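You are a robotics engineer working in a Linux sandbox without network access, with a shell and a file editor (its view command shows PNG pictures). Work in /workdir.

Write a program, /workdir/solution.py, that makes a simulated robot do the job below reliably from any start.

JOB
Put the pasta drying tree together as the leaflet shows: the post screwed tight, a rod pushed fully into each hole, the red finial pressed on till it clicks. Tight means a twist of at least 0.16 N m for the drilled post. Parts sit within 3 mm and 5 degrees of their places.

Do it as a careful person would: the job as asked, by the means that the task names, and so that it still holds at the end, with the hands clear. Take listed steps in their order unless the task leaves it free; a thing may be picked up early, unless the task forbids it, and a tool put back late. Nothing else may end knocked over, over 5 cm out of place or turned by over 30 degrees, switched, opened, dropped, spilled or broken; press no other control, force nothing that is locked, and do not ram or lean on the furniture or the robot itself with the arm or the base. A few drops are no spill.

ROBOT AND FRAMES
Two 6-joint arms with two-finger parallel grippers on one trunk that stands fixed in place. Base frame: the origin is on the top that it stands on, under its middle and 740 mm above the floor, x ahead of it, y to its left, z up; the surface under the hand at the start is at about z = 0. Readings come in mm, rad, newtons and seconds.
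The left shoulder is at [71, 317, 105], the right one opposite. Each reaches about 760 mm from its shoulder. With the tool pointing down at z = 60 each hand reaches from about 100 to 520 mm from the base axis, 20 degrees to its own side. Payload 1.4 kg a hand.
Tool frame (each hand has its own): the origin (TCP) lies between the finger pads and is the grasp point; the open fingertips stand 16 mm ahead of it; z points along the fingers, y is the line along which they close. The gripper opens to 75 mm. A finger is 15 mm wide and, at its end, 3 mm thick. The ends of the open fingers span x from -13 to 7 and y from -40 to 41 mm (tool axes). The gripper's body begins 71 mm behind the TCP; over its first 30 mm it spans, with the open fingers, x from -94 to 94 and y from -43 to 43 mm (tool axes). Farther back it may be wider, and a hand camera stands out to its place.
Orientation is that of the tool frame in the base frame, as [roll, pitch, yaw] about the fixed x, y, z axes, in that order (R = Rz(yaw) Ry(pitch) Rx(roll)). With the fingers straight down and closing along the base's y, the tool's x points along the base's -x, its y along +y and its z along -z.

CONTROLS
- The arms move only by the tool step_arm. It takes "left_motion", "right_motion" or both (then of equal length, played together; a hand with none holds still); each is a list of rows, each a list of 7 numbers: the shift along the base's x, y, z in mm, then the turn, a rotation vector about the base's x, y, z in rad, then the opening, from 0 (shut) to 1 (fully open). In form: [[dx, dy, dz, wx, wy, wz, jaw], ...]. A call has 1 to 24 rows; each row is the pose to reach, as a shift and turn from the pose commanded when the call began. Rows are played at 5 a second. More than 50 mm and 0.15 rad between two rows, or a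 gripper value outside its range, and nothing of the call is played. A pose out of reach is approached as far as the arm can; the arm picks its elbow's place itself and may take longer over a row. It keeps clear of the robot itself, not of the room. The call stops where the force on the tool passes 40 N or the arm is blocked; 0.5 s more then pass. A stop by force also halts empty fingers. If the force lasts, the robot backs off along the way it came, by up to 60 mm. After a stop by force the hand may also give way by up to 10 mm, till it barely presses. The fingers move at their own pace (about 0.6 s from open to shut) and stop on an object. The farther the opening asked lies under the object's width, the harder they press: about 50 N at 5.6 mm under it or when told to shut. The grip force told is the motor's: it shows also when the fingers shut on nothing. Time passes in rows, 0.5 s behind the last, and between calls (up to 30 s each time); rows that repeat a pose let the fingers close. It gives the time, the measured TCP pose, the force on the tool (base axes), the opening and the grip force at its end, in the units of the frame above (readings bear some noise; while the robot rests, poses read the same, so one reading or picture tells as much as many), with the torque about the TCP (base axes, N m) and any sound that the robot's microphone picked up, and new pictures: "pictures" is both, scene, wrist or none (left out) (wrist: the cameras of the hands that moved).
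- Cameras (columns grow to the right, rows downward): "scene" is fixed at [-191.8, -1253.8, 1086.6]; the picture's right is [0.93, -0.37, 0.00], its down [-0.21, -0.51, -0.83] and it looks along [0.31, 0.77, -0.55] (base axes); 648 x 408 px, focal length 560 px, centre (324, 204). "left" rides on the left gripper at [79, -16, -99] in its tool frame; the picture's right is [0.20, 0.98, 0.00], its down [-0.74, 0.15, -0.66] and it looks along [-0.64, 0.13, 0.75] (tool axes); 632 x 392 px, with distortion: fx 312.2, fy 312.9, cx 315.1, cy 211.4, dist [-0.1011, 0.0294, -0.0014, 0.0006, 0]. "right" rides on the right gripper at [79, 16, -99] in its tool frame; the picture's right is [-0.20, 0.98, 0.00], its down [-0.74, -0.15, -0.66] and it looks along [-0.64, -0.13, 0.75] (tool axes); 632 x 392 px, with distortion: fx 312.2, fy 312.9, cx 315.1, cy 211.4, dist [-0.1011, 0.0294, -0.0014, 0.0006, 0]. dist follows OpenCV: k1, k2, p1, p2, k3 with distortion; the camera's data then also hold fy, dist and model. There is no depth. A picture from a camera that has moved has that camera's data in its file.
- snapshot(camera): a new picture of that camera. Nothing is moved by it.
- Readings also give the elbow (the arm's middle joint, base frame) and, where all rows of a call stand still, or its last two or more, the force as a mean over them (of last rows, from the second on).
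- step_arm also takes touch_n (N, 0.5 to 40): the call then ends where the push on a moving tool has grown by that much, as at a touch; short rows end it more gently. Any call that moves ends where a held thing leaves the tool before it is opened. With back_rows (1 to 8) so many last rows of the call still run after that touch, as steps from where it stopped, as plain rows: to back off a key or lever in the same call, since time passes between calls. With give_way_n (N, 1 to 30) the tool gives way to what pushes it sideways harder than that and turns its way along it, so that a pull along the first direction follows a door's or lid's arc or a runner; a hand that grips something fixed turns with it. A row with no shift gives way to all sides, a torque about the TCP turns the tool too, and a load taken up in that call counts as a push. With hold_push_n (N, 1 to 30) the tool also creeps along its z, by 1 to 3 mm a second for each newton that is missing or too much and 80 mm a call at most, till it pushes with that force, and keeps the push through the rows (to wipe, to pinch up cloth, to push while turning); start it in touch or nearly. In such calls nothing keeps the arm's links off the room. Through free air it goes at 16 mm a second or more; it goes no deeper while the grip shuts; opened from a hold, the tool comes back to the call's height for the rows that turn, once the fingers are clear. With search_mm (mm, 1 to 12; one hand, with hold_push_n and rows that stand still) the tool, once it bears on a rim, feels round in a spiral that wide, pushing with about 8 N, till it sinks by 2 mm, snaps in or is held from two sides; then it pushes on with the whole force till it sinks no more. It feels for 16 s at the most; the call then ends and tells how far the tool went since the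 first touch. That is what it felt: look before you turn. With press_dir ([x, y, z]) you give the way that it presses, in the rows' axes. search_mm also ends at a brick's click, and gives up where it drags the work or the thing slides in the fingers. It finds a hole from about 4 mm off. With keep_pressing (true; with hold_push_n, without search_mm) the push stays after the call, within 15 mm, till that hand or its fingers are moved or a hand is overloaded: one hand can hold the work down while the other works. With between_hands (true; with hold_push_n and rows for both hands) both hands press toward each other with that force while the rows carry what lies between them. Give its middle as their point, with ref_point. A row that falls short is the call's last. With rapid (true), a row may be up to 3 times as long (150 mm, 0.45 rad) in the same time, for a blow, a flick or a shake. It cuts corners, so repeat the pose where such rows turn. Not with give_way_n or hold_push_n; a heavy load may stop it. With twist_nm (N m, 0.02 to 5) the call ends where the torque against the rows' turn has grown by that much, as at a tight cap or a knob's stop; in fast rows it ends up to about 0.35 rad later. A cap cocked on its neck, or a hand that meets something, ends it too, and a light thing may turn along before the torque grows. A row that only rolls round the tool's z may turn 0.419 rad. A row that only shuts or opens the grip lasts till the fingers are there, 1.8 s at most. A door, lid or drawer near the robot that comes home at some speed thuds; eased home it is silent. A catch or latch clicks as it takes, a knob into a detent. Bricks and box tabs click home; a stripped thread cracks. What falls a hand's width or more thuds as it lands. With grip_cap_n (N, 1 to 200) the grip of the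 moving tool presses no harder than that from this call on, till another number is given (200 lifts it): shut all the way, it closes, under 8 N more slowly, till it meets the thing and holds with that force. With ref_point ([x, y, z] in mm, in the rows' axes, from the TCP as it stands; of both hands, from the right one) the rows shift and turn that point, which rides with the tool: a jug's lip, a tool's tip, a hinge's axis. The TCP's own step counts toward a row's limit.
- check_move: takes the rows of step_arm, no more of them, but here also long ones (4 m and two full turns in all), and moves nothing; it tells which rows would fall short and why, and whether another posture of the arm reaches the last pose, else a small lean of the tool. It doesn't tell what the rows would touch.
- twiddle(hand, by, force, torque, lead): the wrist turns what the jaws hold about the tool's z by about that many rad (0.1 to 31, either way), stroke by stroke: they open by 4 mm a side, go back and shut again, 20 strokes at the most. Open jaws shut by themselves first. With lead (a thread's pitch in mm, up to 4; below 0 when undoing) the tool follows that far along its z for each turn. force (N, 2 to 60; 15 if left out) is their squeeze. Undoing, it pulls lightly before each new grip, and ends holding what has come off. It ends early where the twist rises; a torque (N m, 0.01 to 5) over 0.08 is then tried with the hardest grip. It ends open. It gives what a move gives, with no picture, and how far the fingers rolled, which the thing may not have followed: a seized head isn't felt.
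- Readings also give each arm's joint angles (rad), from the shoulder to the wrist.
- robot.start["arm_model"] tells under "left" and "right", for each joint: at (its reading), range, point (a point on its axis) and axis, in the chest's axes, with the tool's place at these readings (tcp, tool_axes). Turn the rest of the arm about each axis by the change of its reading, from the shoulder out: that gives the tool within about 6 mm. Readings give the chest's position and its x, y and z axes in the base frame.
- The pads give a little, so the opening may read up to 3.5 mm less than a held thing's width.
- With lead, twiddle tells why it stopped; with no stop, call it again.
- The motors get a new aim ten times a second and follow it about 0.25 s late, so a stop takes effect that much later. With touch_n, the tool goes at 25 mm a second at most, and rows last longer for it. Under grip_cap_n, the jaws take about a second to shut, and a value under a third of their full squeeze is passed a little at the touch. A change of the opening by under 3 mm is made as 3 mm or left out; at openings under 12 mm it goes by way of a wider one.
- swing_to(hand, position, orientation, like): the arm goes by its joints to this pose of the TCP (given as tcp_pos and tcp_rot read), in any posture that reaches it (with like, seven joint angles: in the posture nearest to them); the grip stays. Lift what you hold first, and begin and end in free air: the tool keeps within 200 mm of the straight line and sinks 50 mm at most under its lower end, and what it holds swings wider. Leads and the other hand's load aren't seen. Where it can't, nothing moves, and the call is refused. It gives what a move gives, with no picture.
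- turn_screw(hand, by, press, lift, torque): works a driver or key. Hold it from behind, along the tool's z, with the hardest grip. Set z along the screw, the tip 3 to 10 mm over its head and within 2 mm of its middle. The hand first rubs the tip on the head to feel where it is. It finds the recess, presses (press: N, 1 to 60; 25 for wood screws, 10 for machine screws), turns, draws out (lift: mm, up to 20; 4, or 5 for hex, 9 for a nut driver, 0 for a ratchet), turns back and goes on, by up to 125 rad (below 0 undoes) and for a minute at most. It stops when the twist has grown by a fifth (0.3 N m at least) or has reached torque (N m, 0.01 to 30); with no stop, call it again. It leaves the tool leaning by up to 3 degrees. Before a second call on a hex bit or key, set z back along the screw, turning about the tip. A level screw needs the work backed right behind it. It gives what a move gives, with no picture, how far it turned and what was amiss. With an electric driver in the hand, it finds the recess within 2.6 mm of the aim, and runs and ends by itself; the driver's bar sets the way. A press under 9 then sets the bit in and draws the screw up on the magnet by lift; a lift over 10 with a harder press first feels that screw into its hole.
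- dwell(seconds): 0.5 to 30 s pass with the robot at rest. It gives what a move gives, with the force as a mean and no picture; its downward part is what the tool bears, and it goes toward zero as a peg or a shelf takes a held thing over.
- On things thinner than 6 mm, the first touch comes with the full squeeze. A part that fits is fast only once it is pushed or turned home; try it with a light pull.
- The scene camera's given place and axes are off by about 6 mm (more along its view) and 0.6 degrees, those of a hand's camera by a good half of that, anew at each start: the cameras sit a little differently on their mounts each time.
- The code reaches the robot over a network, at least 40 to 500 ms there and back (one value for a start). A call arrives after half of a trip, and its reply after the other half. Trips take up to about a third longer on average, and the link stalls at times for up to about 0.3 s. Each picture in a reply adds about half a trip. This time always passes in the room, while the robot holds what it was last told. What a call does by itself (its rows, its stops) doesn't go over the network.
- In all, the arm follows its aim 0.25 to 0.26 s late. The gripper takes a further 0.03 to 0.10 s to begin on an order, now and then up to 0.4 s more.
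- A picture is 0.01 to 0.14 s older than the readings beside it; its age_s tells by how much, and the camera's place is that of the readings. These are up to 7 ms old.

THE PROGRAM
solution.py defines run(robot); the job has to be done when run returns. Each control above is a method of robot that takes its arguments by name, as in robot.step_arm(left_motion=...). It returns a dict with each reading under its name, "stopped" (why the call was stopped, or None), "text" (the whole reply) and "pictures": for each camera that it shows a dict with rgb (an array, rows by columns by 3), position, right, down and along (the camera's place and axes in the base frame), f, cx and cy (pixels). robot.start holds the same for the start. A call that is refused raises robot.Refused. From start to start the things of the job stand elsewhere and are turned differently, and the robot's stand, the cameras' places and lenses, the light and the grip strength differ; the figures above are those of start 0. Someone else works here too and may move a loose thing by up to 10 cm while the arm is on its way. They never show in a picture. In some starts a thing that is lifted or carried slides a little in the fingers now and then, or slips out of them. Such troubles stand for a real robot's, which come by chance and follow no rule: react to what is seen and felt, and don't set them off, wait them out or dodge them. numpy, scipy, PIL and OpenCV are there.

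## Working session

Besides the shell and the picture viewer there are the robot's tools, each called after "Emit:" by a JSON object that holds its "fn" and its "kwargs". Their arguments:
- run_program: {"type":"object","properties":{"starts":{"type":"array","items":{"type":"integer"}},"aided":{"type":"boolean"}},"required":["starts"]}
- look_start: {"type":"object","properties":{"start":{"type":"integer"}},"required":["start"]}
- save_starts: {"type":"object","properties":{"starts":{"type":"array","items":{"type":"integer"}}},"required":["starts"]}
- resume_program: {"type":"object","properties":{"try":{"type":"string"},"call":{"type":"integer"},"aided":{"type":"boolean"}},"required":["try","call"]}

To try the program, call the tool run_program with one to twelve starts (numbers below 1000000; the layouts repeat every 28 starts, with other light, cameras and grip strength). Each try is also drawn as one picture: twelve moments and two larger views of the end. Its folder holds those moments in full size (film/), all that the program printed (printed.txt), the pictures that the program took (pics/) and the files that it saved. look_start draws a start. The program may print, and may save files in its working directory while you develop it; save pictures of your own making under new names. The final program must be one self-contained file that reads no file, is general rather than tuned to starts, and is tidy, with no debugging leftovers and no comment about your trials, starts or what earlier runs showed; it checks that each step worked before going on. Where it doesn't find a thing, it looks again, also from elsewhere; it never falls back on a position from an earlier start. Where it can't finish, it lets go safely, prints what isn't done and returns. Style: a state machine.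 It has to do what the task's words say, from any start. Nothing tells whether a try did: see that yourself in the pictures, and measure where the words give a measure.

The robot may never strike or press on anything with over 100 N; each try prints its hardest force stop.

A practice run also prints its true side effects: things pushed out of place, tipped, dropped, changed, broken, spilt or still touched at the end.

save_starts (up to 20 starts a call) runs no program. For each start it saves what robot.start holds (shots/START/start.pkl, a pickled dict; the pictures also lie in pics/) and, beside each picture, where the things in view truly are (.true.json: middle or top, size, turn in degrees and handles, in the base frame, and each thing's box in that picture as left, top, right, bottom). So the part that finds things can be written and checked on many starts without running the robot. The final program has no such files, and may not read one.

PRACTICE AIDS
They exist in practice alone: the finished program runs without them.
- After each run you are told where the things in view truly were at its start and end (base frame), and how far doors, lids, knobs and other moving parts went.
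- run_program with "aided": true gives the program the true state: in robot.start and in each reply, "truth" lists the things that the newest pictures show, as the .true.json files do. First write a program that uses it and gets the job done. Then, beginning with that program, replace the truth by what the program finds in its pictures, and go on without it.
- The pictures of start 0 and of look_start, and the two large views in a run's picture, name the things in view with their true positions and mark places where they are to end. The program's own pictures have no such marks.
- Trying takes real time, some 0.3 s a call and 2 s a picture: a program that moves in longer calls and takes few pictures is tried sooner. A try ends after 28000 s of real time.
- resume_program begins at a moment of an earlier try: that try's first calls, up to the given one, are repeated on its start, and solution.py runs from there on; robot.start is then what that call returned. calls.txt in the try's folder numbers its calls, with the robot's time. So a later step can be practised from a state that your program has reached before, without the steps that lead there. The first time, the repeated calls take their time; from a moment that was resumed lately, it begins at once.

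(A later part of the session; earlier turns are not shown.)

```bash
cd /workdir; ls; ls runs | tail -8; cat src/i_job.py
```

```text
build.py
dev
dry
lay.py
mont.py
o
oo
pics
runs
shots
solution.py
src
start0
v
040_start32
040_start39
040_start50
041_start32
041_start39
041_start50
042_start50
043_start50


# -------------------------------------------------------------------- the job

SITE_NEAR, SITE_FAR = np.array([325.0, 100.0]), np.array([370.0, 170.0])
THREAD_TURN, FREE_DEPTH, MOST_SLANT, PATIENCE, MOST_STEPS = 1100 * DEG, 4.0, 1.1 * DEG, 9, 400


def foot_capsules(T):
    return [moved_capsule(T, capsule([x, -y, -12], [x, y, -12], 12))
            for x, y in (FOOT_RADIUS - 10) * ring(20)[:10, :2]]


class Job(TreeWork):
    """The state machine: each state is a method that returns the next state."""

    def __init__(self, robot):
        super().__init__(robot)
        self.foot = self.site = self.finial = self.around = self.entry = self.needed = None
        self.rods, self.last_seen = [], np.array([330.0, 0, 0])
        self.standing = self.retightened = self.heard = self.clicked = False
        self.screwed = self.allowed = 0.0
        self.setbacks, self.reaches = collections.Counter(), collections.Counter()

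    def neighbours(self):
        things = [c for rod in self.rods for c in ROD.capsules(rod)] + foot_capsules(self.post if self.standing else self.foot)
        return things + ([] if self.finial is None else FINIAL.capsules(self.finial))

    def downward(self, T):
        """The way around a lying cylinder that points down."""
        return heading(-self.world.up @ T[:3, :3])

    def best_rods(self, views):
        rods = sorted(find_rods(views), key=lambda rod: -rod.share)
        return [rod.T for rod in rods[:HOLES - self.filled]]

    def refind_foot(self, views, near):
        self.foot = (find_foot(views, near) or self.search(lambda more: find_foot(more, near), near)).T

    def survey(self):
        shots = survey(self.rig)
        sightings, spots = calibrate({hand: arm.model for hand, arm in self.arms.items()}, shots)
        if sightings.min() < 100:
            raise Trouble("the cameras show too little to measure the arms by")
        self.rig.take(self.rig.reply)
        views, world = [shot[3] for shot in shots], self.world
        world.up = upright(views)
        self.foot = (find_foot(views) or self.search(find_foot, self.last_seen)).T
        world.base = self.foot[:3, 3] - FOOT_HEIGHT * world.up
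        world.clutter = clutter_spheres(spots, world.height(spots))
        post, ball = find_lying_post(views), find_ball(views)
        self.post, self.finial, self.rods = post and post.T, ball and ball.T, self.best_rods(views)
        #: say('  found', post is not None, ball is not None, len(self.rods), sightings)
        return self.fetch_post

    def next_task(self):
        """The state that follows from how far the job has come."""
        if not self.standing:
            return self.set_post if self.carrier(POST) else self.fetch_post
        if not self.tight:
            return self.screw_post
        if self.filled < HOLES:
            return self.turn_tree if self.proud is None else self.check_rod
        if not self.retightened:
            return self.retighten
        if not self.crowned:
            return self.pass_finial if self.carrier(FINIAL) else self.fetch_finial
        return self.finish if self.clicked else self.press_finial

    # The post

    def fetch_post(self):
        if self.post is None:
            self.post = self.search(find_lying_post, self.last_seen).T
        T, self.post, self.last_seen = self.post, None, apply(self.post, EZ * 150)
        self.world.things["loose post"] = POST.capsules(T)
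        grasps = [Grasp(abs(along - 150) / 60 + abs(lean) + abs(pitch - 0.1),
                        crosswise(along, self.downward(T) + lean, pitch, 0), -65 * EZ, POST_JAW)
                  for along in (120, 150, 180) for lean in (0, -0.3, 0.3, -0.6, 0.6) for pitch in (-0.1, 0.1, 0.3, 0.5)]
        plans = [(self.plan_pick(hand, POST, T, grasps, self.neighbours()), hand) for hand in HANDS]
        plans = [(grasp.cost + abs(norm(self.foot[:3, 3] - ARM_BASE[hand]) - 430) / 150, grasp, hand) for grasp, hand in plans if grasp]
        if not plans:
            raise Trouble("the post is out of reach")
        _, grasp, hand = min(plans, key=lambda plan: plan[0])
        self.pick(hand, Body(BARE_POST, T, [3, 3, 3, 0.02, 0.02, 0.1], EZ * 150), POST, grasp)
        return self.set_post

    def set_post(self):
        """Stands the post on the foot's stud."""
        hand, world, up = self.carrier(POST), self.world, self.world.up
        arm = self.arms[hand]

        def over(height, turn):
            return pose(frame_along(up) @ rot(EZ * turn), self.foot[:3, 3] + up * height) @ inv(arm.grip)

        def ease(turn):
            T = over(0, turn)
            paths = [world.approach(hand, T, back, 10, 0.1, held=NOTHING, other=NOTHING, floor=25)
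                     for back in (45 * up @ T[:3, :3], POST_BACK)]
            return sum(-9 if path is None else slack(path).min() - 0.3 * abs(path[0, 4]) for path in paths)

        def watch(athwart):
            return self.look_at(OTHER[hand], np.vstack([apply(self.foot, 70 * ring(6)), self.foot[:3, 3] + 130 * up]), 230,
                                lambda o: 2 * abs(elevation(o) - 0.5) + 1.5 * abs(unit(o[:2]) @ unit(athwart[:2])))

        def measure():
            post, foot = self.in_hand(hand), Body(FOOT, self.foot, [5, 5, 2.5, 0.005, 0.005, 0])
            views, high = [self.look(OTHER[hand])], (post.T - foot.T)[:3, 3] @ up > STUD_LENGTH + 12
            if high:
                views.append(watch(views[0].eye - foot.T[:3, 3]))
            else:
                post.spread[2] = foot.spread[2] = 0.2
            fit_widely([foot, post, trusted(self.look(hand))] + [loose(view) for view in views], (12, 8, 4, 2, 1.5), ROUND_ABOUT)
            if not foot.plain(0.5):
                self.refind_foot(views, self.foot[:3, 3])
                raise Trouble("the foot isn't where it was")
            if not post.plain():
                raise Trouble("the post isn't seen in the hand")
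            grip = inv(arm.pose) @ post.T
            if high:
                arm.carry(POST, grip)
                self.foot = pose(self.foot[:3, :3], foot.T[:3, 3])
            #: V > 1 and say('   post', high, post.T[:3, 3], foot.T[:3, 3], *[t[1] for t in last_true(self, 'post', 'foot')])
            self.post = pose(self.stood_up(post.T)[:3, :3], foot.T[:3, 3])
            return shifted(self.post, up * STUD_LENGTH) @ inv(grip), up, grip[:3, 3]

        self.stand_aside(OTHER[hand])
        self.go(hand, world.reach(hand, over(40, max(np.arange(0, 360, 10) * DEG, key=ease))), floor=35)
        watch(arm.pose[:3, 1])
        self.enter(hand, measure, (4.5, 4.5, 4.5))
        self.standing, self.screwed = True, 0.0
        self.place_tree(self.post)
        self.leave(hand, Grasp(0, None, POST_BACK, POST_JAW))
        self.holder = nearer_hand(self.post[:3, 3])
        self.pusher, mirror = OTHER[self.holder], [1, SIDE[self.holder]]
        self.site = np.clip(self.post[:2, 3] * mirror, SITE_NEAR, SITE_FAR) * mirror
        return self.screw_post

    def to_site(self, most):
        """A step of at most this length towards the place where both arms can work on the tree."""
        away = np.r_[self.site - self.post[:2, 3], 0]
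        return unit(away) * min(norm(away), most)

    def screw_post(self):
        """Turns the post till it drags the pressed-down foot round, which takes well over the twist asked for.

        If glare hides the foot's grain, it turns far longer than the thread is."""
        hand, (turn, (height, yaw, pitch)) = self.best_stroke(np.pi, self.to_site(12))
        self.stand_aside(hand)
        self.withdraw(OTHER[hand])
        for share in (0.65, 0.5, 0.35, 0.2):
            poses = [on_post(self.post, height, yaw - turn * (0.5 + t), pitch) for t in np.linspace(-share, share, 8)]
            watch = self.watching_place(OTHER[hand], poses, apply(self.post, FOOT_RADIUS * ring(8)), 250,
                                        lambda o: 2 * abs(elevation(o) - 0.7), ["post"])
            if watch is not None:
                break
        self.go(OTHER[hand], watch, OPEN)
        view = self.look(OTHER[hand])
        grain, press = None, 3.0
        for _ in range(30):
            post, foot = self.see_tree(view)
            before, grain = grain, foot_grain(view, foot.T, POST.capsules(post.T))
            if before is not None:
                dragged, match = grain_turn(before, grain)
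                self.screwed += turn - dragged
                #: (V > 1 or dragged > 0.2) and say('  screwed', self.screwed / DEG, dragged / DEG, 'gap', (post.T - foot.T)[:3, 3] @ self.world.up, *[t[1:3] for t in last_true(self, 'post', 'foot')])
                unseen = match < 0.5 and self.screwed > 2 * THREAD_TURN
                if unseen or dragged > 25 * DEG and (self.screwed > THREAD_TURN or press > 10):
                    self.tight = True
                    return self.find_tree
                press = press + 4 if dragged > 25 * DEG else 0.0 if self.screwed > 1.6 * THREAD_TURN else press
            turn, place = self.plan_stroke(hand, np.pi, self.to_site(12), True) or (0, None)
            if not turn:
                raise Trouble("no room to turn the post")
            self.stroke(hand, (turn, place), press, self.to_site(12))
            view = self.look(OTHER[hand])
        raise Trouble("the post doesn't get tight")

    def find_tree(self):
        """Looks at the tree afresh, to learn where it stands and how it is turned. Till then the arms keep well off it."""
        for hand in HANDS:
            self.stand_aside(hand)
        self.world.things["rods"] = [wide_berth(self.post)]
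        near = heading(ARM_BASE[self.pusher] - self.post[:3, 3]) + self.world.random.normal(0, 0.15)
        views = [self.look_at(self.pusher, apply(self.post, [EZ * 0, EZ * POST_LENGTH]), 330,
                              lambda o: 2 * angle(o, level(near + side) + 0.5 * EZ), ["post", "rods"]) for side in (-0.5, 0.5)]
        self.refind_foot(views, self.post[:3, 3])
        self.post, self.last_seen = pose(self.post[:3, :3], self.foot[:3, 3]), self.foot[:3, 3]
        if not self.tight and vote(views, apply(self.post, np.outer(range(60, 260, 10), EZ)), stained).mean() < 0.25:
            self.standing, self.post, self.world.things = False, None, {}
        else:
            self.see_tree(*views, swing=np.pi * self.tight)
        return self.next_task()

    # The rods

    def turn_tree(self):
        """Slides and turns the tree till the next hole faces a way in which the arms are strong."""
        grip = inv(lengthwise(0).T)
        phases = SIDE[self.pusher] * np.arange(60, 140, 4) * DEG - self.filled * HOLE_STEP
        forces = [self.plan_push(pose(rot(EZ * phase), np.r_[self.site, self.post[2, 3]]), grip)[0] for phase in phases]
        goal = phases[ndimage.gaussian_filter1d(forces, 2.5, mode="constant").argmax()]
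        for strokes in range(8):
            left = (heading(self.post[:3, 0]) - goal + 0.5) % (2 * np.pi) - 0.5
            away = self.to_site(40)
            #: V > 1 and say('  left', left / DEG, away, max(forces), *[t[1:3] for t in last_true(self, 'post', 'foot')])
            if abs(left) < 0.08 and norm(away) < 14:
                break
            self.shift_tree(left, away)
        for hand in HANDS:
            self.withdraw(hand)
        return self.find_tree if strokes > 2 else self.pass_rod if self.carrier(ROD) else self.fetch_rod

    def fetch_rod(self):
        if not self.rods:
            self.rods = self.search(self.best_rods, self.last_seen)
        plans, rods = [], self.rods
        for (i, T), hand in itertools.product(enumerate(rods), HANDS):
            grasps = [Grasp(abs(along) / 30 + 1.5 * abs(lean) + abs(pitch),
                            end @ crosswise(along, self.downward(T @ end) + lean, pitch, 7.5), -60 * EZ, ROD_JAW)
                      for end in (np.eye(4), FLIP) for along in (0, -20, 20, -55, 55)
                      for lean in (0, -0.2, 0.2, -0.4, 0.4) for pitch in (0, -0.25, 0.25, -0.5, 0.5)]
            self.rods = rods[:i] + rods[i + 1:]
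            grasp = self.plan_pick(hand, ROD, T, grasps, self.neighbours())
            if grasp:
                plans.append((grasp.cost + 0.5 * (hand == self.pusher) + norm((T - self.post)[:3, 3]) / 1000, T, self.rods, hand, grasp))
        if not plans:
            self.rods = []
            self.setback("no rod is within reach")
            self.shift_tree(1.5, self.to_site(40))
            return self.fetch_rod
        _, T, self.rods, hand, grasp = min(plans, key=lambda plan: plan[0])
        self.last_seen = T[:3, 3]
        self.pick(hand, Body(ROD, T, [4, 1.5, 4, 0.01, 0.04, 0]), ROD, grasp)
        return self.turn_tree if self.setbacks[self.stage()] else self.pass_rod

    def pass_over(self, giver, offer, then):
        meeting = self.plan_meeting(giver, offer)
        if meeting is None:
            return self.grip_afresh
        self.hand_over(giver, *meeting)
        return then

    def pass_rod(self):
        """Passes the rod from hand to hand till the pusher has it lengthwise."""
        giver, random = self.carrier(ROD), self.world.random
        for grip in self.arms[giver].grip @ [np.eye(4), FLIP]:
            if giver == self.pusher and fit_to_push(grip):
                self.arms[giver].carry(ROD, grip)
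                return self.hold_post

        def offer():
            end = FLIP if random.random() < 0.5 else np.eye(4)
            if giver == self.holder or random.random() < 0.5:
                grasp = lengthwise(random.uniform(0, 2 * np.pi))
            else:
                T = crosswise(random.choice([-60, 60]), random.uniform(0, 2 * np.pi), random.uniform(-0.5, 0.5), 4)
                grasp = Grasp(0.0, T, -50 * EZ, ROD_JAW)
            return grasp._replace(T=end @ grasp.T, cost=0.5 * abs((grip @ end @ grasp.T)[1, 1]))

        return self.pass_over(giver, offer, self.pass_rod)

    def hold_post(self):
        grip = self.arms[self.pusher].grip if self.proud is None else inv(lengthwise(0, LONG_TAIL).T)
        self.allowed, place, self.around = self.plan_push(self.post, grip)
        #: V > 1 and say('  plan', self.allowed, np.array(place or 0), self.around, 'hole', heading((self.post @ hole_frame(self.filled))[:3, 2]) / DEG)
        if not self.allowed:
            raise Trouble("the next hole is out of reach")
        palm = self.world.body(self.holder, ik(self.holder, on_post(self.post, *place)), POST_JAW, NOTHING)
        if self.world.gaps(self.pusher, self.arms[self.pusher].q, other=palm, things={}, floor=0) < 25:
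            self.stand_aside(self.pusher)
        self.grip_post(self.holder, *place)
        return self.start_rod if self.proud is None else self.regrip_rod

    def rod_grip(self, hand, view):
        """The pose in tool axes of the rod that a hand holds lengthwise."""
< truncated lines 301-406 >
... in body.part.capsules(body.T)]
        points, normal, offset, distinct = end_offsets(view, rod.T, 20, screens)
        slides, proud = np.arange(-60, 61), None
        if rod.plain(0.4, 10) and (distinct > 0.5).any():
            moves = (view.project(points[0] + np.outer(slides, rod.T[:3, 2])) - view.project(points[0])) @ normal[0]
            proud = halfway + np.interp(offset[0], moves, slides)
        return bodies[0].T, backed(rod.T, halfway), proud

    def look_across(self, rod, rise):
        return self.look_at(self.pusher, apply(rod, np.outer([-80, 75, 90, 105], EZ)), 200,
                            lambda o: 3 * abs(o @ rod[:3, 2]) + 2 * abs(elevation(o) - rise), ["rod", "post"])

    def check_rod(self):
        """Looks from the side at how far the rod stands out, till two looks, or one and the push, agree on whether it is home."""
        self.place_tree(self.post)
        T = self.post @ seated_rod(self.filled, self.proud)
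        told, misses = [self.proud], 0
        for rise in (0.9, 0.4, 1.3, 0.7, 1.1):
            post, seated, proud = self.see_rod(self.look_across(T, rise))
            misses += seated is None
            if misses > 1:
                self.proud, self.rods, self.last_seen = None, [], T[:3, 3]
                raise Trouble("the rod has fallen from its hole")
            told += [] if proud is None or proud < -3.5 else [proud]
            home = np.array(told) < 3.2
            if max(home.sum(), (~home).sum()) > 1 + misses:
                break
        else:
            raise Trouble("the rod's end isn't seen")
        #: say('  rod', _n(self.rig), self.filled, 'needed', self.needed, 'of', self.allowed, 'proud', np.array(told), rise, [round(norm(np.array(t[1])[:2] - p[1][:2]) - 74, 1) for t in last_true(self, 'rod') for p in last_true(self, 'post') if abs(t[1][2] - 136 - 18 * self.filled) < 8])
        if home.mean() > 0.5:
            self.filled, self.proud = self.filled + 1, None
        else:
            self.proud = np.median(told)
            self.setback("the rod stands out")
        self.place_tree(post)
        return self.level_rod if self.proud is None else self.hold_post

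    def level_rod(self):
        """A rod has some play in its hole. If it has come to rest aslant, the fingertips pinch its end where that belongs."""
        hand, grasp, slants = self.pusher, lengthwise(self.around, 6), []
        T = self.post @ seated_rod(self.filled - 1)
        for rise in (0.1, 0.3):
            bodies = self.tree_bodies()
            fit_together(bodies + [trusted(self.look_across(T, rise))], (12, 6, 3, 2, 1.5))
            slants.append(bodies[-1].T[:3, 2] @ bodies[0].T[:3, 2])
            #: say('  slant %.1f %.2f' % (74 * slants[-1], bodies[-1].share), *[t[1][2] - 118 - 18 * self.filled for t in last_true(self, 'rod') if abs(t[1][2] - 118 - 18 * self.filled) < 8])
            if not (bodies[0].plain() and bodies[-1].plain(0.7)) or slants[-1] * np.sign(slants[0]) < MOST_SLANT:
                return self.next_task()
        aslant = T @ turned(np.eye(4), rot(-EX * np.mean(slants)), -EZ * 70)
        self.go(hand, self.world.reach(hand, T @ grasp.T @ pose(p=grasp.back), 0.02), grasp.jaw, floor=35)
        rod = fit([self.look(hand)], ROD, aslant, [2, 4, 2, 0, 0, 0], (10, 6, 3, 2))
        #: say('  pinch', _n(self.rig), rod.share, (rod.T - aslant)[:3, 3])
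        if rod.plain():
            self.arms[hand].grasp, self.arms[hand].bias = grasp, np.zeros(6)
            self.rig.creep(hand, shifted(T, (rod.T - aslant)[:3, 3]) @ grasp.T, T[:3, 2], np.zeros(3))
            self.rig.set_jaw(hand, ROD.width)
            self.let_go(hand)
            #: self.withdraw(hand); self.look(hand); say('  after', *[t[1][2] - 118 - 18 * self.filled for t in last_true(self, 'rod') if abs(t[1][2] - 118 - 18 * self.filled) < 8])
        return self.next_task()

    def retighten(self):
        """Drags the pressed-down foot round once more, in case the work on the rods has eased the thread."""
        hand, plan = self.best_stroke(0.6, np.zeros(3))
        self.stand_aside(OTHER[hand])
        self.stroke(hand, plan, 3.0, np.zeros(3))
        self.retightened = True
        self.see_tree(self.look(hand), swing=0.5)
        return self.find_tree

    # The finial

    def fetch_finial(self):
        world = self.world
        if self.finial is None:
            self.finial = self.search(find_ball, self.last_seen).T
        centre, self.finial = self.finial[:3, 3], None
        hand, self.last_seen = min(HANDS, key=lambda h: norm(centre - ARM_BASE[h]) + 250 * self.reaches[h]), centre
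        self.reaches[hand] += 1
        self.stand_aside(OTHER[hand])
        near = heading(ARM_BASE[hand] - centre) + world.random.normal(0, 0.2)
        ways = [level(near + side) + 0.55 * EZ for side in (-1.3, 0, 1.3)] + [EZ]
        views = [self.look_at(hand, centre + 20 * ring(4), 150, lambda o: 3 * angle(o, way)) for way in ways]
        ball = find_ball(views)
        if ball is None:
            raise Trouble("the finial isn't where it was")
        cameras = [loose(view) for view in views[:-1]] + [trusted(views[-1])]
        fit_together([ball] + cameras, (4, 3, 2))
        T = with_collar([camera.views[0] for camera in cameras], ball.T[:3, 3]).T
        #: say('  finial', T[:3, 3], 'tilt', angle(T[:3, 2], world.up) / DEG, last_true(self, 'finial'))
        grasps, direct = [], self.crowning_pitches(hand)
        for pitch in PITCHES:
            detour = (pitch not in direct) * min(1 + 2 * abs(wrap(pitch - GIVING_PITCH)), 2 + 2 * abs(pitch - UPRIGHT_PITCH))
            for around, skew in itertools.product(np.arange(0, 360, 6) * DEG, np.r_[0, 0, 0, np.arange(-5, 6) * 0.3]):
                grasp = on_finial(*world.random.uniform(-3, 3, 2) * DEG + [around, pitch], skew)
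                x, y, z = world.up @ (T @ grasp.T)[:3, :3]
                if z < -0.6 and abs(y) < 0.3:
                    grasps.append(grasp._replace(cost=detour + abs(x + 0.45) + 3 * abs(y) + 5 * abs(skew)))
        grasp = self.plan_pick(hand, FINIAL, T, grasps, self.neighbours())
        if grasp is None:
            if self.post[1, 3] * SIDE[hand] > 90:
                self.shift_tree(0.2, -45 * SIDE[hand] * EY)
            raise Trouble("the finial is out of reach")
        self.reaches.clear()
        self.pick(hand, Body(FINIAL, T, [2, 2, 2, 0, 0, 0]), FINIAL, grasp)
        return self.pass_finial if abs(grasp.T[2, 1]) < 0.4 else self.grip_afresh

    def pass_finial(self):
        """Passes the finial from hand to hand till one has it by a grip with which it can set it on.

        Such a grip is best taken from a hand that holds it from below."""
        giver, random = self.carrier(FINIAL), self.world.random
        if self.plan_crown(giver, self.arms[giver].grip) is not None:
            return self.set_finial
        pitches = np.r_[self.crowning_pitches(OTHER[giver]), GIVING_PITCH + np.linspace(-0.25, 0.25, 4)]

        def offer():
            pitch = random.choice(pitches)
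            return on_finial(random.choice([-1, 1]) * random.normal(np.pi / 2, 0.2), pitch)._replace(cost=3.0 * (pitch < -1))

        return self.pass_over(giver, offer, self.pass_finial)

    def set_finial(self):
        """Sets the finial on the post's peg. Its place in the hand is measured while the post doesn't hide it.

        One camera tells distance poorly, so later tries aim a little nearer or farther."""
        hand, up = self.carrier(FINIAL), self.world.up
        arm, top, tries = self.arms[hand], EZ * (POST_LENGTH + PEG_LENGTH), collections.deque([-5, 0, 2.5, -2.5, 5])

        def measure():
            finial, bodies = self.in_hand(hand), self.tree_bodies()
            above = (finial.T[:3, 3] - apply(self.post, top)) @ up - COLLAR_END
            if above > 15:
                fit_widely([finial, trusted(self.look(hand))], (6, 3, 2, 1.5, 1), 4 * ring(6) @ frame_along(arm.pose[:3, 1]).T)
                if not finial.plain():
                    raise Trouble("the finial isn't seen in the hand")
                arm.carry(FINIAL, inv(arm.pose) @ finial.T)
                self.slide(hand, shifted(arm.pose, (10 - above) * up))
                tries.rotate(-1)
            fit_widely(bodies + [trusted(self.look(hand))], (10, 6, 3, 2, 1.5, 1), np.outer([-6, 6], up))
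            if not bodies[0].plain(0.6, 12):
                raise Trouble("the post's top isn't seen")
            end, axes = apply(arm.grip, -EZ * COLLAR_END), turn_onto((arm.pose @ arm.grip)[:3, 2], up) @ arm.pose[:3, :3]
            #: V > 1 and say('   finial', tries[0], end, angle(finial.T[:3, 2], up) / DEG, *[t[1:] for t in last_true(self, 'finial', 'post')])
            return pose(axes, apply(bodies[0].T, top) + tries[0] * np.cross(axes[:, 1], up) - axes @ end), up, end

        self.stand_aside(OTHER[hand])
        self.go(hand, self.world.reach(hand, shifted(self.plan_crown(hand, arm.grip), 40 * up)))
        self.enter(hand, measure, (5.0, 4.0, 3.0))
        self.crowned = True
        self.leave(hand, Grasp(0, None, 10 * up @ arm.pose[:3, :3] - 40 * EZ, FINIAL_JAW))
        self.withdraw(hand)
        return self.press_finial

    def see_finial(self, hand):
        """The finial's pose on the peg as this hand sees it, and how far it is from home."""
        bodies = self.tree_bodies()
        finial = Body(FINIAL, self.post @ CROWN @ pose(p=4 * EZ), [1, 1, 6, 0.05, 0.05, 0], carrier=bodies[0])
        fit_together([finial, trusted(self.look(hand)), loose(self.look(OTHER[hand]))] + bodies, (10, 6, 3, 2, 1.5, 1))
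        if bodies[0].plain(0.55) and vote([self.look(OTHER[hand])], apply(finial.T, 8 * ring(8)), red).mean() < 0.2:
            self.crowned, self.last_seen = False, self.post[:3, 3]
        if not (self.crowned and finial.plain() and bodies[0].plain(0.55)):
            raise Trouble("the finial isn't seen on the post")
        #: say('   gap', (inv(bodies[0].T @ CROWN) @ finial.T)[:3, 3], last_true(self, 'finial', 'post'))
        return finial.T, (inv(bodies[0].T @ CROWN) @ finial.T)[2, 3]

    def press_finial(self):
        """Presses on the finial with shut fingertips, harder and harder till it clicks."""
        self.place_tree(self.post)
        up, top = self.world.up, apply(self.post @ CROWN, EZ * (BALL_TOP + 4))
        most, hand, axes, tip = self.plan_press(top)
        #: say('   press', most, hand, tip)
        arm = self.arms[hand]
        self.stand_aside(OTHER[hand])
        self.go(hand, self.world.reach(hand, pose(axes, top + 25 * up - axes @ tip)), 0.0)
        poses = [shifted(arm.pose, -depth * up) for depth in (0, 70, 140)]
        self.go(OTHER[hand], self.watching_place(OTHER[hand], poses, top - np.outer([0, 35, 70], up), 230,
                                                 lambda o: 2 * abs(elevation(o) - 0.1), ["post", "finial"]), OPEN, False)
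        top = apply(self.see_finial(hand)[0], EZ * BALL_TOP)
        arm.bias = np.zeros(6)
        self.rig.creep(hand, pose(axes, top + 3 * up - axes @ tip), up, tip)
        self.rig.touching.add(hand)
        arm.grasp = Grasp(0, None, 25 * up @ axes, 0.0)
        self.rig.press(hand, -4 * up, [-3 * up], tip)
        for force in most * np.r_[np.linspace(0.3, 1, 6), 1.2, 1.4, 1.6]:
            q = ik(hand, pose(axes, top + up * ((apply(arm.pose, tip) - top) @ up) - axes @ tip))
            try:
                self.rig.jiggle([{hand: (q, -push * up, tip)} for push in (force, min(force, most))])
            finally:
                self.heard |= any(sound in self.rig.reply["text"] for sound in ("snap", "click"))
            #: say('   press', force, apply(arm.pose, tip) - top, extra(self.rig.reply))
            if self.heard:
                break
        self.rig.relax(hand)
        self.withdraw(hand)
        gap = self.see_finial(hand)[1]
        self.clicked, self.heard = gap < (2.5 if self.heard else 0.3), False
        if not self.clicked:
            raise Trouble("the finial doesn't click home")
        return self.finish

    # Trouble and the end

    def setback(self, why):
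        print(f"Trouble: {why}.")
        #: say('  TROUBLE', _n(self.rig), why, [(f.name, f.lineno) for f in traceback.extract_tb(getattr(why, '__traceback__', None))][1:])
        self.setbacks[self.stage()] += 1

    def stage(self):
        return self.standing, self.tight, self.filled, self.crowned

    def step(self, state):
        try:
            state = state()
        except (Trouble, self.rig.robot.Refused) as trouble:
            self.setback(trouble)
            state = self.recover
        return self.give_up if state and self.setbacks[self.stage()] > PATIENCE else state

    def free_hands(self):
        """Eases off, lets go of what isn't carried and backs away."""
        if self.rig.touching:
            self.rig.relax(*self.rig.touching)
        for hand in (self.pusher, self.holder):
            arm = self.arms[hand]
            if arm.part and not arm.holds(arm.part):
                self.last_seen = arm.pose[:3, 3]
                self.post = None if arm.part is POST else self.post
                arm.carry()
            if arm.grasp and not arm.part:
                self.let_go(hand)
            self.withdraw(hand)
        self.rig.touching.clear()

    def put_back(self):
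        for hand, arm in self.arms.items():
            if arm.part:
                self.post = self.post if self.standing else None
                self.lay_down(hand, self.neighbours() + ([wide_berth(self.post, 75)] if self.standing else []))
                self.last_seen = arm.pose[:3, 3]

    def grip_afresh(self):
        self.setback("the grip is of no use")
        self.put_back()
        return self.next_task()

    def recover(self):
        self.free_hands()
        for hand in HANDS:
            self.rig.shake_down(hand)
        if self.setbacks[self.stage()] == 4:
            self.put_back()
        return self.survey if self.foot is None else self.find_tree if self.standing else self.next_task()

    def finish(self):
        for hand in HANDS:
            self.stand_aside(hand)
        print("The tree is put together.")

    def give_up(self):
        with contextlib.suppress(Trouble, self.rig.robot.Refused):
            self.free_hands()
        with contextlib.suppress(Trouble, self.rig.robot.Refused):
            self.put_back()
        for hand in HANDS:
            with contextlib.suppress(Trouble, self.rig.robot.Refused):
                self.stand_aside(hand)
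        undone = [("the post isn't screwed tight", not self.tight), (f"{HOLES - self.filled} rods aren't in", self.filled < HOLES),
                  ("the finial isn't pressed on", not self.clicked), ("the hands may not be clear", self.clicked)]
        print("Not done: " + "; ".join(text for text, true in undone if true) + ".")


def run(robot):
    job = Job(robot)
    state = job.survey
    for _ in range(MOST_STEPS):
        state = job.step(state)
        if state is None:
            return
    job.give_up()
```

```bash
cd /workdir; cat src/c_motion.py; cat build.py; cat dev/job.py
```

```text
# -------------------------------------------------------- keeping arms clear

def body_spheres():
    """Spheres round an arm's links as rows of link, centre in the link's axes, radius."""
    rows = [(1, 0, 0, z, 48) for z in (60, 110, 160, 210, 264)]
    rows += [(2, x, 0, 60, 44) for x in (10, 60, 110, 160, 205, 245)]
    rows += [(3, 35, 0, 10, 44), (3, 74, 0, 62, 44), (3, 74, 0, 0, 42), (5, 40, 0, 0, 38)]
    rows += [(6, -44, y, -82, 29) for y in (-25, 0, 25)]
    rows += [(6, x, y, -82, 13) for x in (-83, -5) for y in (-31, -10, 10, 31)]
    rows += [(6, x, 0, z, r) for x, z, r in ((0, -118, 11), (20, -116, 12), (40, -113, 14), (60, -110, 16))]
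    return np.array(rows, float)


BODY = body_spheres()
FINGER = np.array([[3, 2, 13, 4], [-6, 2, 13, 4], [-1, 3, 4, 5], [-12, 3, 4, 5], [-8, 6, -8, 8], [-20, 6, -8, 8],
                   [-14, 9, -24, 11], [-29, 9, -24, 11], [-19, 13, -41, 15], [-40, 11, -40, 14],
                   [-27, 17, -58, 18], [-52, 15, -62, 19]], float)
CAMERA_BALL = np.array([84.0, 16, -105, 22])
NOTHING = np.zeros((0, 4))
FOREARM_MIDDLE, FIRST_TOOL_BALL, FIRST_FINGER_BALL = 8, 15, len(BODY) + 1


def tool_spheres(hand, width):
    fingers = [(FINGER + [0, width / 2, 0, 0]) * [1, s, 1, 1] for s in (-1, 1)]
    return np.vstack([CAMERA_BALL * [1, -SIDE[hand], 1, 1], *fingers])


def arm_spheres(hand, q, width, held=()):
    """Centres (n, m, 3) and radii (m) of the spheres round an arm and what it holds."""
    extra = np.vstack([tool_spheres(hand, width), np.reshape(held, (-1, 4))])
    balls = np.vstack([BODY, np.c_[np.full(len(extra), 6), extra]])
    link = balls[:, 0].astype(int)
    points, frames = chain(hand, q)
    return points[:, link] + np.einsum("nmij,mj->nmi", frames[:, link], balls[:, 1:4]), balls[:, 4]


def tool_gap(hand, width, T, other_width):
    """The clearance between a hand's gripper and the other one, whose pose T is given in the first one's axes."""
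    mine, theirs = (np.vstack([BODY[FIRST_TOOL_BALL:, 1:], tool_spheres(h, w)]) for h, w in ((hand, width), (OTHER[hand], other_width)))
    return (cdist(mine[:, :3], apply(T, theirs[:, :3])) - mine[:, 3:] - theirs[:, 3]).min()


def beads(c):
    """Spheres along a capsule."""
    count = int(norm(c[3:6] - c[:3]) / (1.5 * c[6])) + 2
    return np.c_[np.linspace(c[:3], c[3:6], count), np.full(count, c[6] + 1)]


FIXTURES = [capsule([-10, 0, 0], [-10, 0, 900], 35), capsule([-10, 0, 0], [-10, 0, 40], 65)] + \
           [capsule(ARM_BASE[h] * [1, 1, 0], ARM_BASE[h], 62) for h in HANDS]


# -------------------------------------------------------------------- motion

class Trouble(Exception):
    """A step did not work out."""


class Arm:
    def __init__(self, hand, reply):
        self.hand, self.model = hand, ArmModel(hand)
        self.command = pose_read(hand, reply)
        self.jaw = float(np.clip(reply[hand + "_grip_width"], 0, OPEN))
        self.part, self.grip, self.held, self.grasp = None, None, NOTHING, None
        self.bias = np.zeros(6)
        self.read(reply, True)

    def carry(self, part=None, grip=None):
        """Notes the part that the hand carries, and its pose in tool axes."""
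        self.part, self.grip = part, grip
        self.held = beads(moved_capsule(grip, part.solid)) if part else NOTHING

    def holds(self, part):
        return self.jaw == 0 and abs(self.width - part.width) < 2.3 + part.width / 10

    def load(self, q):
        if not self.part:
            return np.zeros(6)
        return joint_torques(self.hand, q, -EZ * self.part.weight, self.held[:, :3].mean(0))

    def read(self, reply, free):
        """Takes in a reply; in free air, a lag well beyond the friction means the command lies elsewhere."""
        self.motors = motor_angles(self.hand, reply)
        self.width = reply[self.hand + "_grip_width"]
        load = self.load(self.motors)
        rest = self.motors - load / STIFFNESS
        self.aim = ik(self.hand, self.command)
        if self.aim is None:
            self.aim, self.command = rest, fk(self.hand, rest)
        lag = self.aim - rest
        band = stiction(self.hand, self.motors, load if free else load - lag * STIFFNESS)
        if free:
            self.aim = rest + np.clip(lag, -band - 0.012, band + 0.012)
            self.command = fk(self.hand, self.aim)
        self.way = np.clip(lag / band, -1, 1)
        self.strain = np.zeros(6) if free else (self.way * band - lag) * STIFFNESS
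        self.q = self.motors + self.model.error(self.motors, self.way, load + self.strain)
        self.pose = fk(self.hand, self.q)

    def aim_for(self, q, way, push=None):
        """The motor command that brings the joints to the true angles q when they arrive going this way.

        push is a force for the tool to exert there, and the point in tool axes at which it does."""
        load = self.load(q) - (0 if push is None else joint_torques(self.hand, q, *push))
        return q - self.model.error(q, way, load) - load / STIFFNESS + stiction(self.hand, q, load) * way


def paced(hand, aims, pace):
    """Resamples a path of motor commands into rows that keep within a row's limits."""
    fine = np.vstack([np.linspace(a, b, 8, endpoint=False) for a, b in zip(aims, aims[1:])] + [aims[-1:]])
    points, frames = chain(hand, fine)
    turns = Rotation.from_matrix(frames[1:, 6] @ frames[:-1, 6].transpose(0, 2, 1)).magnitude()
    cost = np.max([norm(np.diff(points[:, 6], axis=0), axis=1) / 42, turns / 0.135,
                   abs(np.diff(fine, axis=0)).max(1) / 0.2], 0) / pace
    total = np.r_[0, np.cumsum(cost + 1e-9)]
    steps = np.ones(int(total[-1]) + 1) if total[-1] < 1 else np.r_[0.5, np.ones(int(total[-1])), 0.5]
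    marks = np.cumsum(steps) / steps.sum() * total[-1]
    return np.column_stack([np.interp(marks, total, fine[:, j]) for j in range(6)])


class Rig:
    """Both arms and their cameras, in true poses."""

    def __init__(self, robot):
        self.robot = robot
        self.arms = {h: Arm(h, robot.start) for h in HANDS}
        self.touching = set()
        self.reply = robot.start

    def take(self, reply):
        self.reply = reply
        for hand, arm in self.arms.items():
            arm.read(reply, hand not in self.touching)

    def play(self, aims, jaws=None, rest=1, **options):
        """Plays rows of motor commands for one or both hands."""
        count = max(len(rows) for rows in aims.values()) + rest
        poses, openings = {}, {}
        for hand, rows in aims.items():
            poses[hand] = [fk(hand, np.clip(rows[min(i, len(rows) - 1)], COMMAND_LOW, COMMAND_HIGH)) for i in range(count)]
            wanted = np.atleast_1d((jaws or {}).get(hand, self.arms[hand].jaw))
            openings[hand] = [float(wanted[min(i, len(wanted) - 1)]) for i in range(count)]
        for part in np.array_split(np.arange(count), -(-count // 24)):
            motions = {}
            for hand in aims:
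                start = self.arms[hand].command
                motions[hand + "_motion"] = [
                    np.r_[poses[hand][i][:3, 3] - start[:3, 3], rotvec(poses[hand][i][:3, :3] @ start[:3, :3].T),
                          np.clip(openings[hand][i] / OPEN, 0, 1)].tolist() for i in part]
            reply = self.robot.step_arm(**motions, **options)
            failure = reply["stopped"] or "out of reach" * ("out of reach" in reply["text"])
            for hand in aims:
                self.arms[hand].command = pose_read(hand, reply) if failure else poses[hand][part[-1]]
                self.arms[hand].jaw = openings[hand][part[-1]]
            self.take(reply)
            if failure:
                #: say('  STOP', _n(self), extra(reply))
                raise Trouble(f"a move ended early ({failure})")

    def rows(self, hand, path, pace=1.0, push=None):
        """Rows of motor commands along a path of true joint angles."""
        arm = self.arms[hand]
        aims, way, last = [arm.aim], arm.way, arm.q
        for q in path:
            way = np.clip(way + (q - last) / 0.002, -1, 1)
            aims.append(arm.aim_for(q, way, push))
            last = q
        return paced(hand, np.array(aims), pace)

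    def follow(self, hand, path, pace=1.0, jaw=None, push=None, **options):
        if path is None or np.isnan(path).any():
            raise Trouble(f"the {hand} arm finds no way")
        self.play({hand: self.rows(hand, path, pace, push)}, None if jaw is None else {hand: jaw}, **options)

    def creep(self, hand, T, out, point):
        """Comes in to a pose with each joint going one way, so that it trails its command alike each time.

        That is repeated, with the miss taken off, till a point of the tool arrives on its line."""
        arm, goal = self.arms[hand], ik(hand, T)
        run = goal - ik(hand, shifted(T, 6 * out))
        way = np.where(run < 0, -1.0, 1.0)
        run = way * (np.maximum(abs(run), 0.008) + 2.2 * stiction(hand, goal, arm.load(goal)))
        for _ in range(3):
            aim = arm.aim_for(goal, way) + arm.bias
            rows = [paced(hand, np.array([arm.aim, aim - run]), 0.4), aim - np.outer([1, 0.7, 0.45, 0.25, 0.1, 0], run)]
            self.play({hand: np.vstack(rows)})
            arm.bias = np.clip(arm.bias + 0.6 * (goal - arm.q), -0.02, 0.02)
            if norm(across(apply(arm.pose, point) - apply(T, point), out)) < 1.0:
                break

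    def press(self, hand, step, forces, point):
        """Moves on by a short step, with the command as far ahead as it is now, and then adds each force in turn."""
        arm = self.arms[hand]
        aims = [arm.aim, arm.aim + ik(hand, shifted(arm.pose, step)) - arm.q]
        aims += [aims[1] + joint_torques(hand, arm.q, force, point) / STIFFNESS for force in forces]
        legs = [np.linspace(a, b, 4)[[1, 2, 3, 3]] for a, b in zip(aims, aims[1:]) if abs(b - a).max() > 1e-4]
        self.play({hand: np.vstack(legs)})

    def lean(self, pushes):
        """Has each hand exert a force: pushes holds its joint angles, the force and the point in tool axes."""
        aims = {h: self.arms[h].aim_for(q, np.zeros(6), push) for h, (q, *push) in pushes.items()}
        count = max(len(paced(h, np.array([self.arms[h].aim, aim]), 0.35)) for h, aim in aims.items())
        self.play({h: np.linspace(self.arms[h].aim, aim, count + 2)[1:] for h, aim in aims.items()}, rest=3)

    def jiggle(self, series):
        """Plays pushes like those of lean in quick succession. For a moment, an arm can give more than it can keep up."""
        self.play({h: [self.arms[h].aim_for(pushes[h][0], np.zeros(6), pushes[h][1:]) for pushes in series] for h in series[0]},
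                  rest=2, rapid=True)

    def relax(self, *hands):
        self.lean({hand: (self.arms[hand].q, np.zeros(3), np.zeros(3)) for hand in hands})

    def shake_down(self, hand):
        """A dying wiggle leaves the joints in the middle of their friction, which tells where the command lies."""
        arm = self.arms[hand]
        self.touching.add(hand)
        band = stiction(hand, arm.q, arm.load(arm.q)) * [1, 1, -1, 1, -1, 1]
        band /= max(1, *norm((jacobian(hand, arm.q) @ band).reshape(2, 3), axis=1) / [10.5, 0.032])
        self.play({hand: arm.aim + np.outer([2.4, -2, 1.7, -1.45, 1.2, -1, 0.8, -0.6, 0], band)})
        arm.command, arm.bias = fk(hand, arm.motors - arm.load(arm.q) / STIFFNESS), np.zeros(6)
        self.touching.discard(hand)
        self.take(self.reply)

    def set_jaw(self, hand, width):
        self.play({hand: [self.arms[hand].aim]}, {hand: width}, rest=2)
        return self.arms[hand].width

    def look(self, hand, margin=3):
        arm = self.arms[hand]
        picture = self.robot.snapshot(camera=hand)["pictures"][hand]
        view = View(picture, arm.pose @ arm.model.mount)
        for hull in finger_hulls(arm.width):
            view.hide(apply(arm.pose, hull), margin)
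        return view
"""build.py experiment.py [checkpoint.frz] [guard seconds] [NAME=value ...]: dev build of solution.py. '#: code' lines in src are dev-only."""
import sys,glob,base64,os,re
parts=''.join(open(f).read() for f in sorted(glob.glob('src/[a-z]_*.py')))
if sys.argv[1]=='final':
    s=re.sub(r'(?m)^ *#: .*\n','',parts);compile(s,'solution.py','exec');open('solution.py','w').write(s);sys.exit()
parts=re.sub(r'(?m)^( *)#: ',r'\1',parts)
cp=next((a for a in sys.argv[2:] if a.endswith('.frz')),None);sec=next((int(a) for a in sys.argv[2:] if a.isdigit()),900)
s=parts+open('dev/guard.py').read()+open('dev/rec.py').read()+open(sys.argv[1]).read()+''.join(a+'\n' for a in sys.argv[2:] if '=' in a)
s+=f'''
STATE={base64.b64encode(open(cp,'rb').read()) if cp else None!r}
def run(robot):
    _guard({sec});robot=Rec(robot);robot.first={int(os.path.basename(cp).split('_')[1]) if cp else 0}
    try: experiment(robot, thaw(base64.b64decode(STATE),robot) if STATE else None)
    except BaseException as e: say('EXC',robot.first+len(robot.log)-1,repr(e),[(f.name,f.lineno) for f in traceback.extract_tb(e.__traceback__)][1:])
    finally: robot.save()
'''
compile(s,'solution.py','exec');open('solution.py','w').write(s)

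LOG = []; FORCE0 = 0; SKIP_RODS = 0; STOP = None; FIRST = None
def _tracer(J):
    """Logs chosen locals whenever chosen lines have run."""
    import sys, linecache
def _wrap(cls, name, after):
    f = getattr(cls, name)
    def g(s, *a, **k):
        r = f(s, *a, **k); after(s, r, *a, **k); return r
    setattr(cls, name, g)
def _n(rig): return rig.robot.first + len(rig.robot.log) - 1
_fit = fit_together; FITS = []; _J = []
def fit_together(bodies, reaches):
    import sys
    caller = sys._getframe(1); who = caller.f_code.co_name
    if who in ('fit', 'fit_widely'): caller = caller.f_back; who = caller.f_code.co_name
    if who in ('find_foot', 'find_lying_post', 'rod_from_streak', 'find_ball', '<listcomp>'): return _fit(bodies, reaches)
    T0 = [b.T for b in bodies]; pre = [(b.part and b.part.name, b.T, b.spread, b.about, [(v.tag, v.camera, v.doubt) for v in b.views], [bodies.index(m) for m in b.moved_by]) for b in bodies]
    _fit(bodies, reaches)
    FITS.append(dict(n=_n(_J[0].rig), who=who, pre=pre, filled=_J[0].filled, reaches=reaches, T=[b.T for b in bodies], q=[(b.share, b.count) for b in bodies],
                     pics=[(v.tag, [v.project(moved_outline(b.T, b.part.outline(apply(inv(b.T), v.eye)))[:, 0]).astype(np.float32) for b in bodies if b.part]) for c in bodies for v in c.views]))
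    if not QUIET: _tell(who, bodies, T0)
QUIET = []; _wide = fit_widely
def fit_widely(bodies, reaches, shifts):
    import sys
    T0 = [b.T for b in bodies]; QUIET.append(1); n = len(FITS); _wide(bodies, reaches, shifts); QUIET.clear()
    del FITS[n + 1:]; FITS[-1].update(who=sys._getframe(1).f_code.co_name, T=[b.T for b in bodies], q=[(b.share, b.count) for b in bodies], pics=[(v.tag, [v.project(moved_outline(b.T, b.part.outline(apply(inv(b.T), v.eye)))[:, 0]).astype(np.float32) for b in bodies if b.part]) for c in bodies for v in c.views])
    _tell(sys._getframe(1).f_code.co_name, bodies, T0)
def _tell(who, bodies, T0):
    if V > 2 or min([b.share for b in bodies if b.part][:1]) < .7: say('   fit', _n(_J[0].rig), who, *['%s %.2f/%d %s' % (b.part.name, b.share, b.count, apply(b.T, b.about) - apply(T, b.about)) for b, T in zip(bodies, T0) if b.part][:2])
_look = Rig.look; VIEWS = {}
def _look2(s, hand, margin=3):
    v = _look(s, hand, margin); v.tag = len(s.robot.log) - 1; o = s.arms[OTHER[hand]]; VIEWS[v.tag] = (hand, s.arms[hand].pose, s.arms[hand].width, v.camera, o.q, o.width); return v
Rig.look = _look2
_wrap(Rig, 'creep', lambda s, r, hand, T, out, point: V > 2 and say('   creep', _n(s), apply(s.arms[hand].pose, point) - apply(T, point)))
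_wrap(TreeWork, 'stroke', lambda s, r, hand, plan, *a, **k: V > 1 + (not s.tight) and say('  stroke', _n(s.rig), hand, np.r_[plan[0], plan[1]] * [1 / DEG, 1, 1 / DEG, 1]))
_wrap(Hands, 'close_on', lambda s, r, hand, part, T, g: V > 2 and say('   closed', _n(s.rig), hand, part.name, s.arms[hand].width, (inv(T) @ s.arms[hand].pose)[:3, 3]))
def last_true(J, *names):
    r = next((r for k, _, r in J.rig.robot.log[::-1] if k == 'snapshot'), {})
    return [(t['name'][-4:], t['centre'], t.get('yaw'), t.get('tilt')) for t in r.get('truth', []) if any(n in t['name'] for n in names) and 'board' not in t['name']]
def experiment(robot, J):
    if J is None: J = Job(robot); J.state = 'survey'
    _J.append(J); J.state = FIRST or J.state
    try:
        for i in range(600):
            if J.state is None or (STOP and i and STOP(J)): break
            t = time.process_time(); name = J.state
            nxt = J.step(getattr(J, name)) if hasattr(J, 'step') else getattr(J, name)()
            J.state = nxt and nxt.__name__
            if SKIP_RODS and J.state == 'turn_tree': J.state = 'press_finial' if J.crowned else 'pass_finial' if J.carrier(FINIAL) else 'fetch_finial'
            keep('cp_%d_%s' % (_n(J.rig), J.state), J); say('>', name, _n(J.rig), 't%d' % J.rig.reply['time'], 'r%d' % (time.time() - robot.t0))
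    finally:
        pickle.dump((FITS, VIEWS), open('fits.pkl', 'wb'))
V = 2
```

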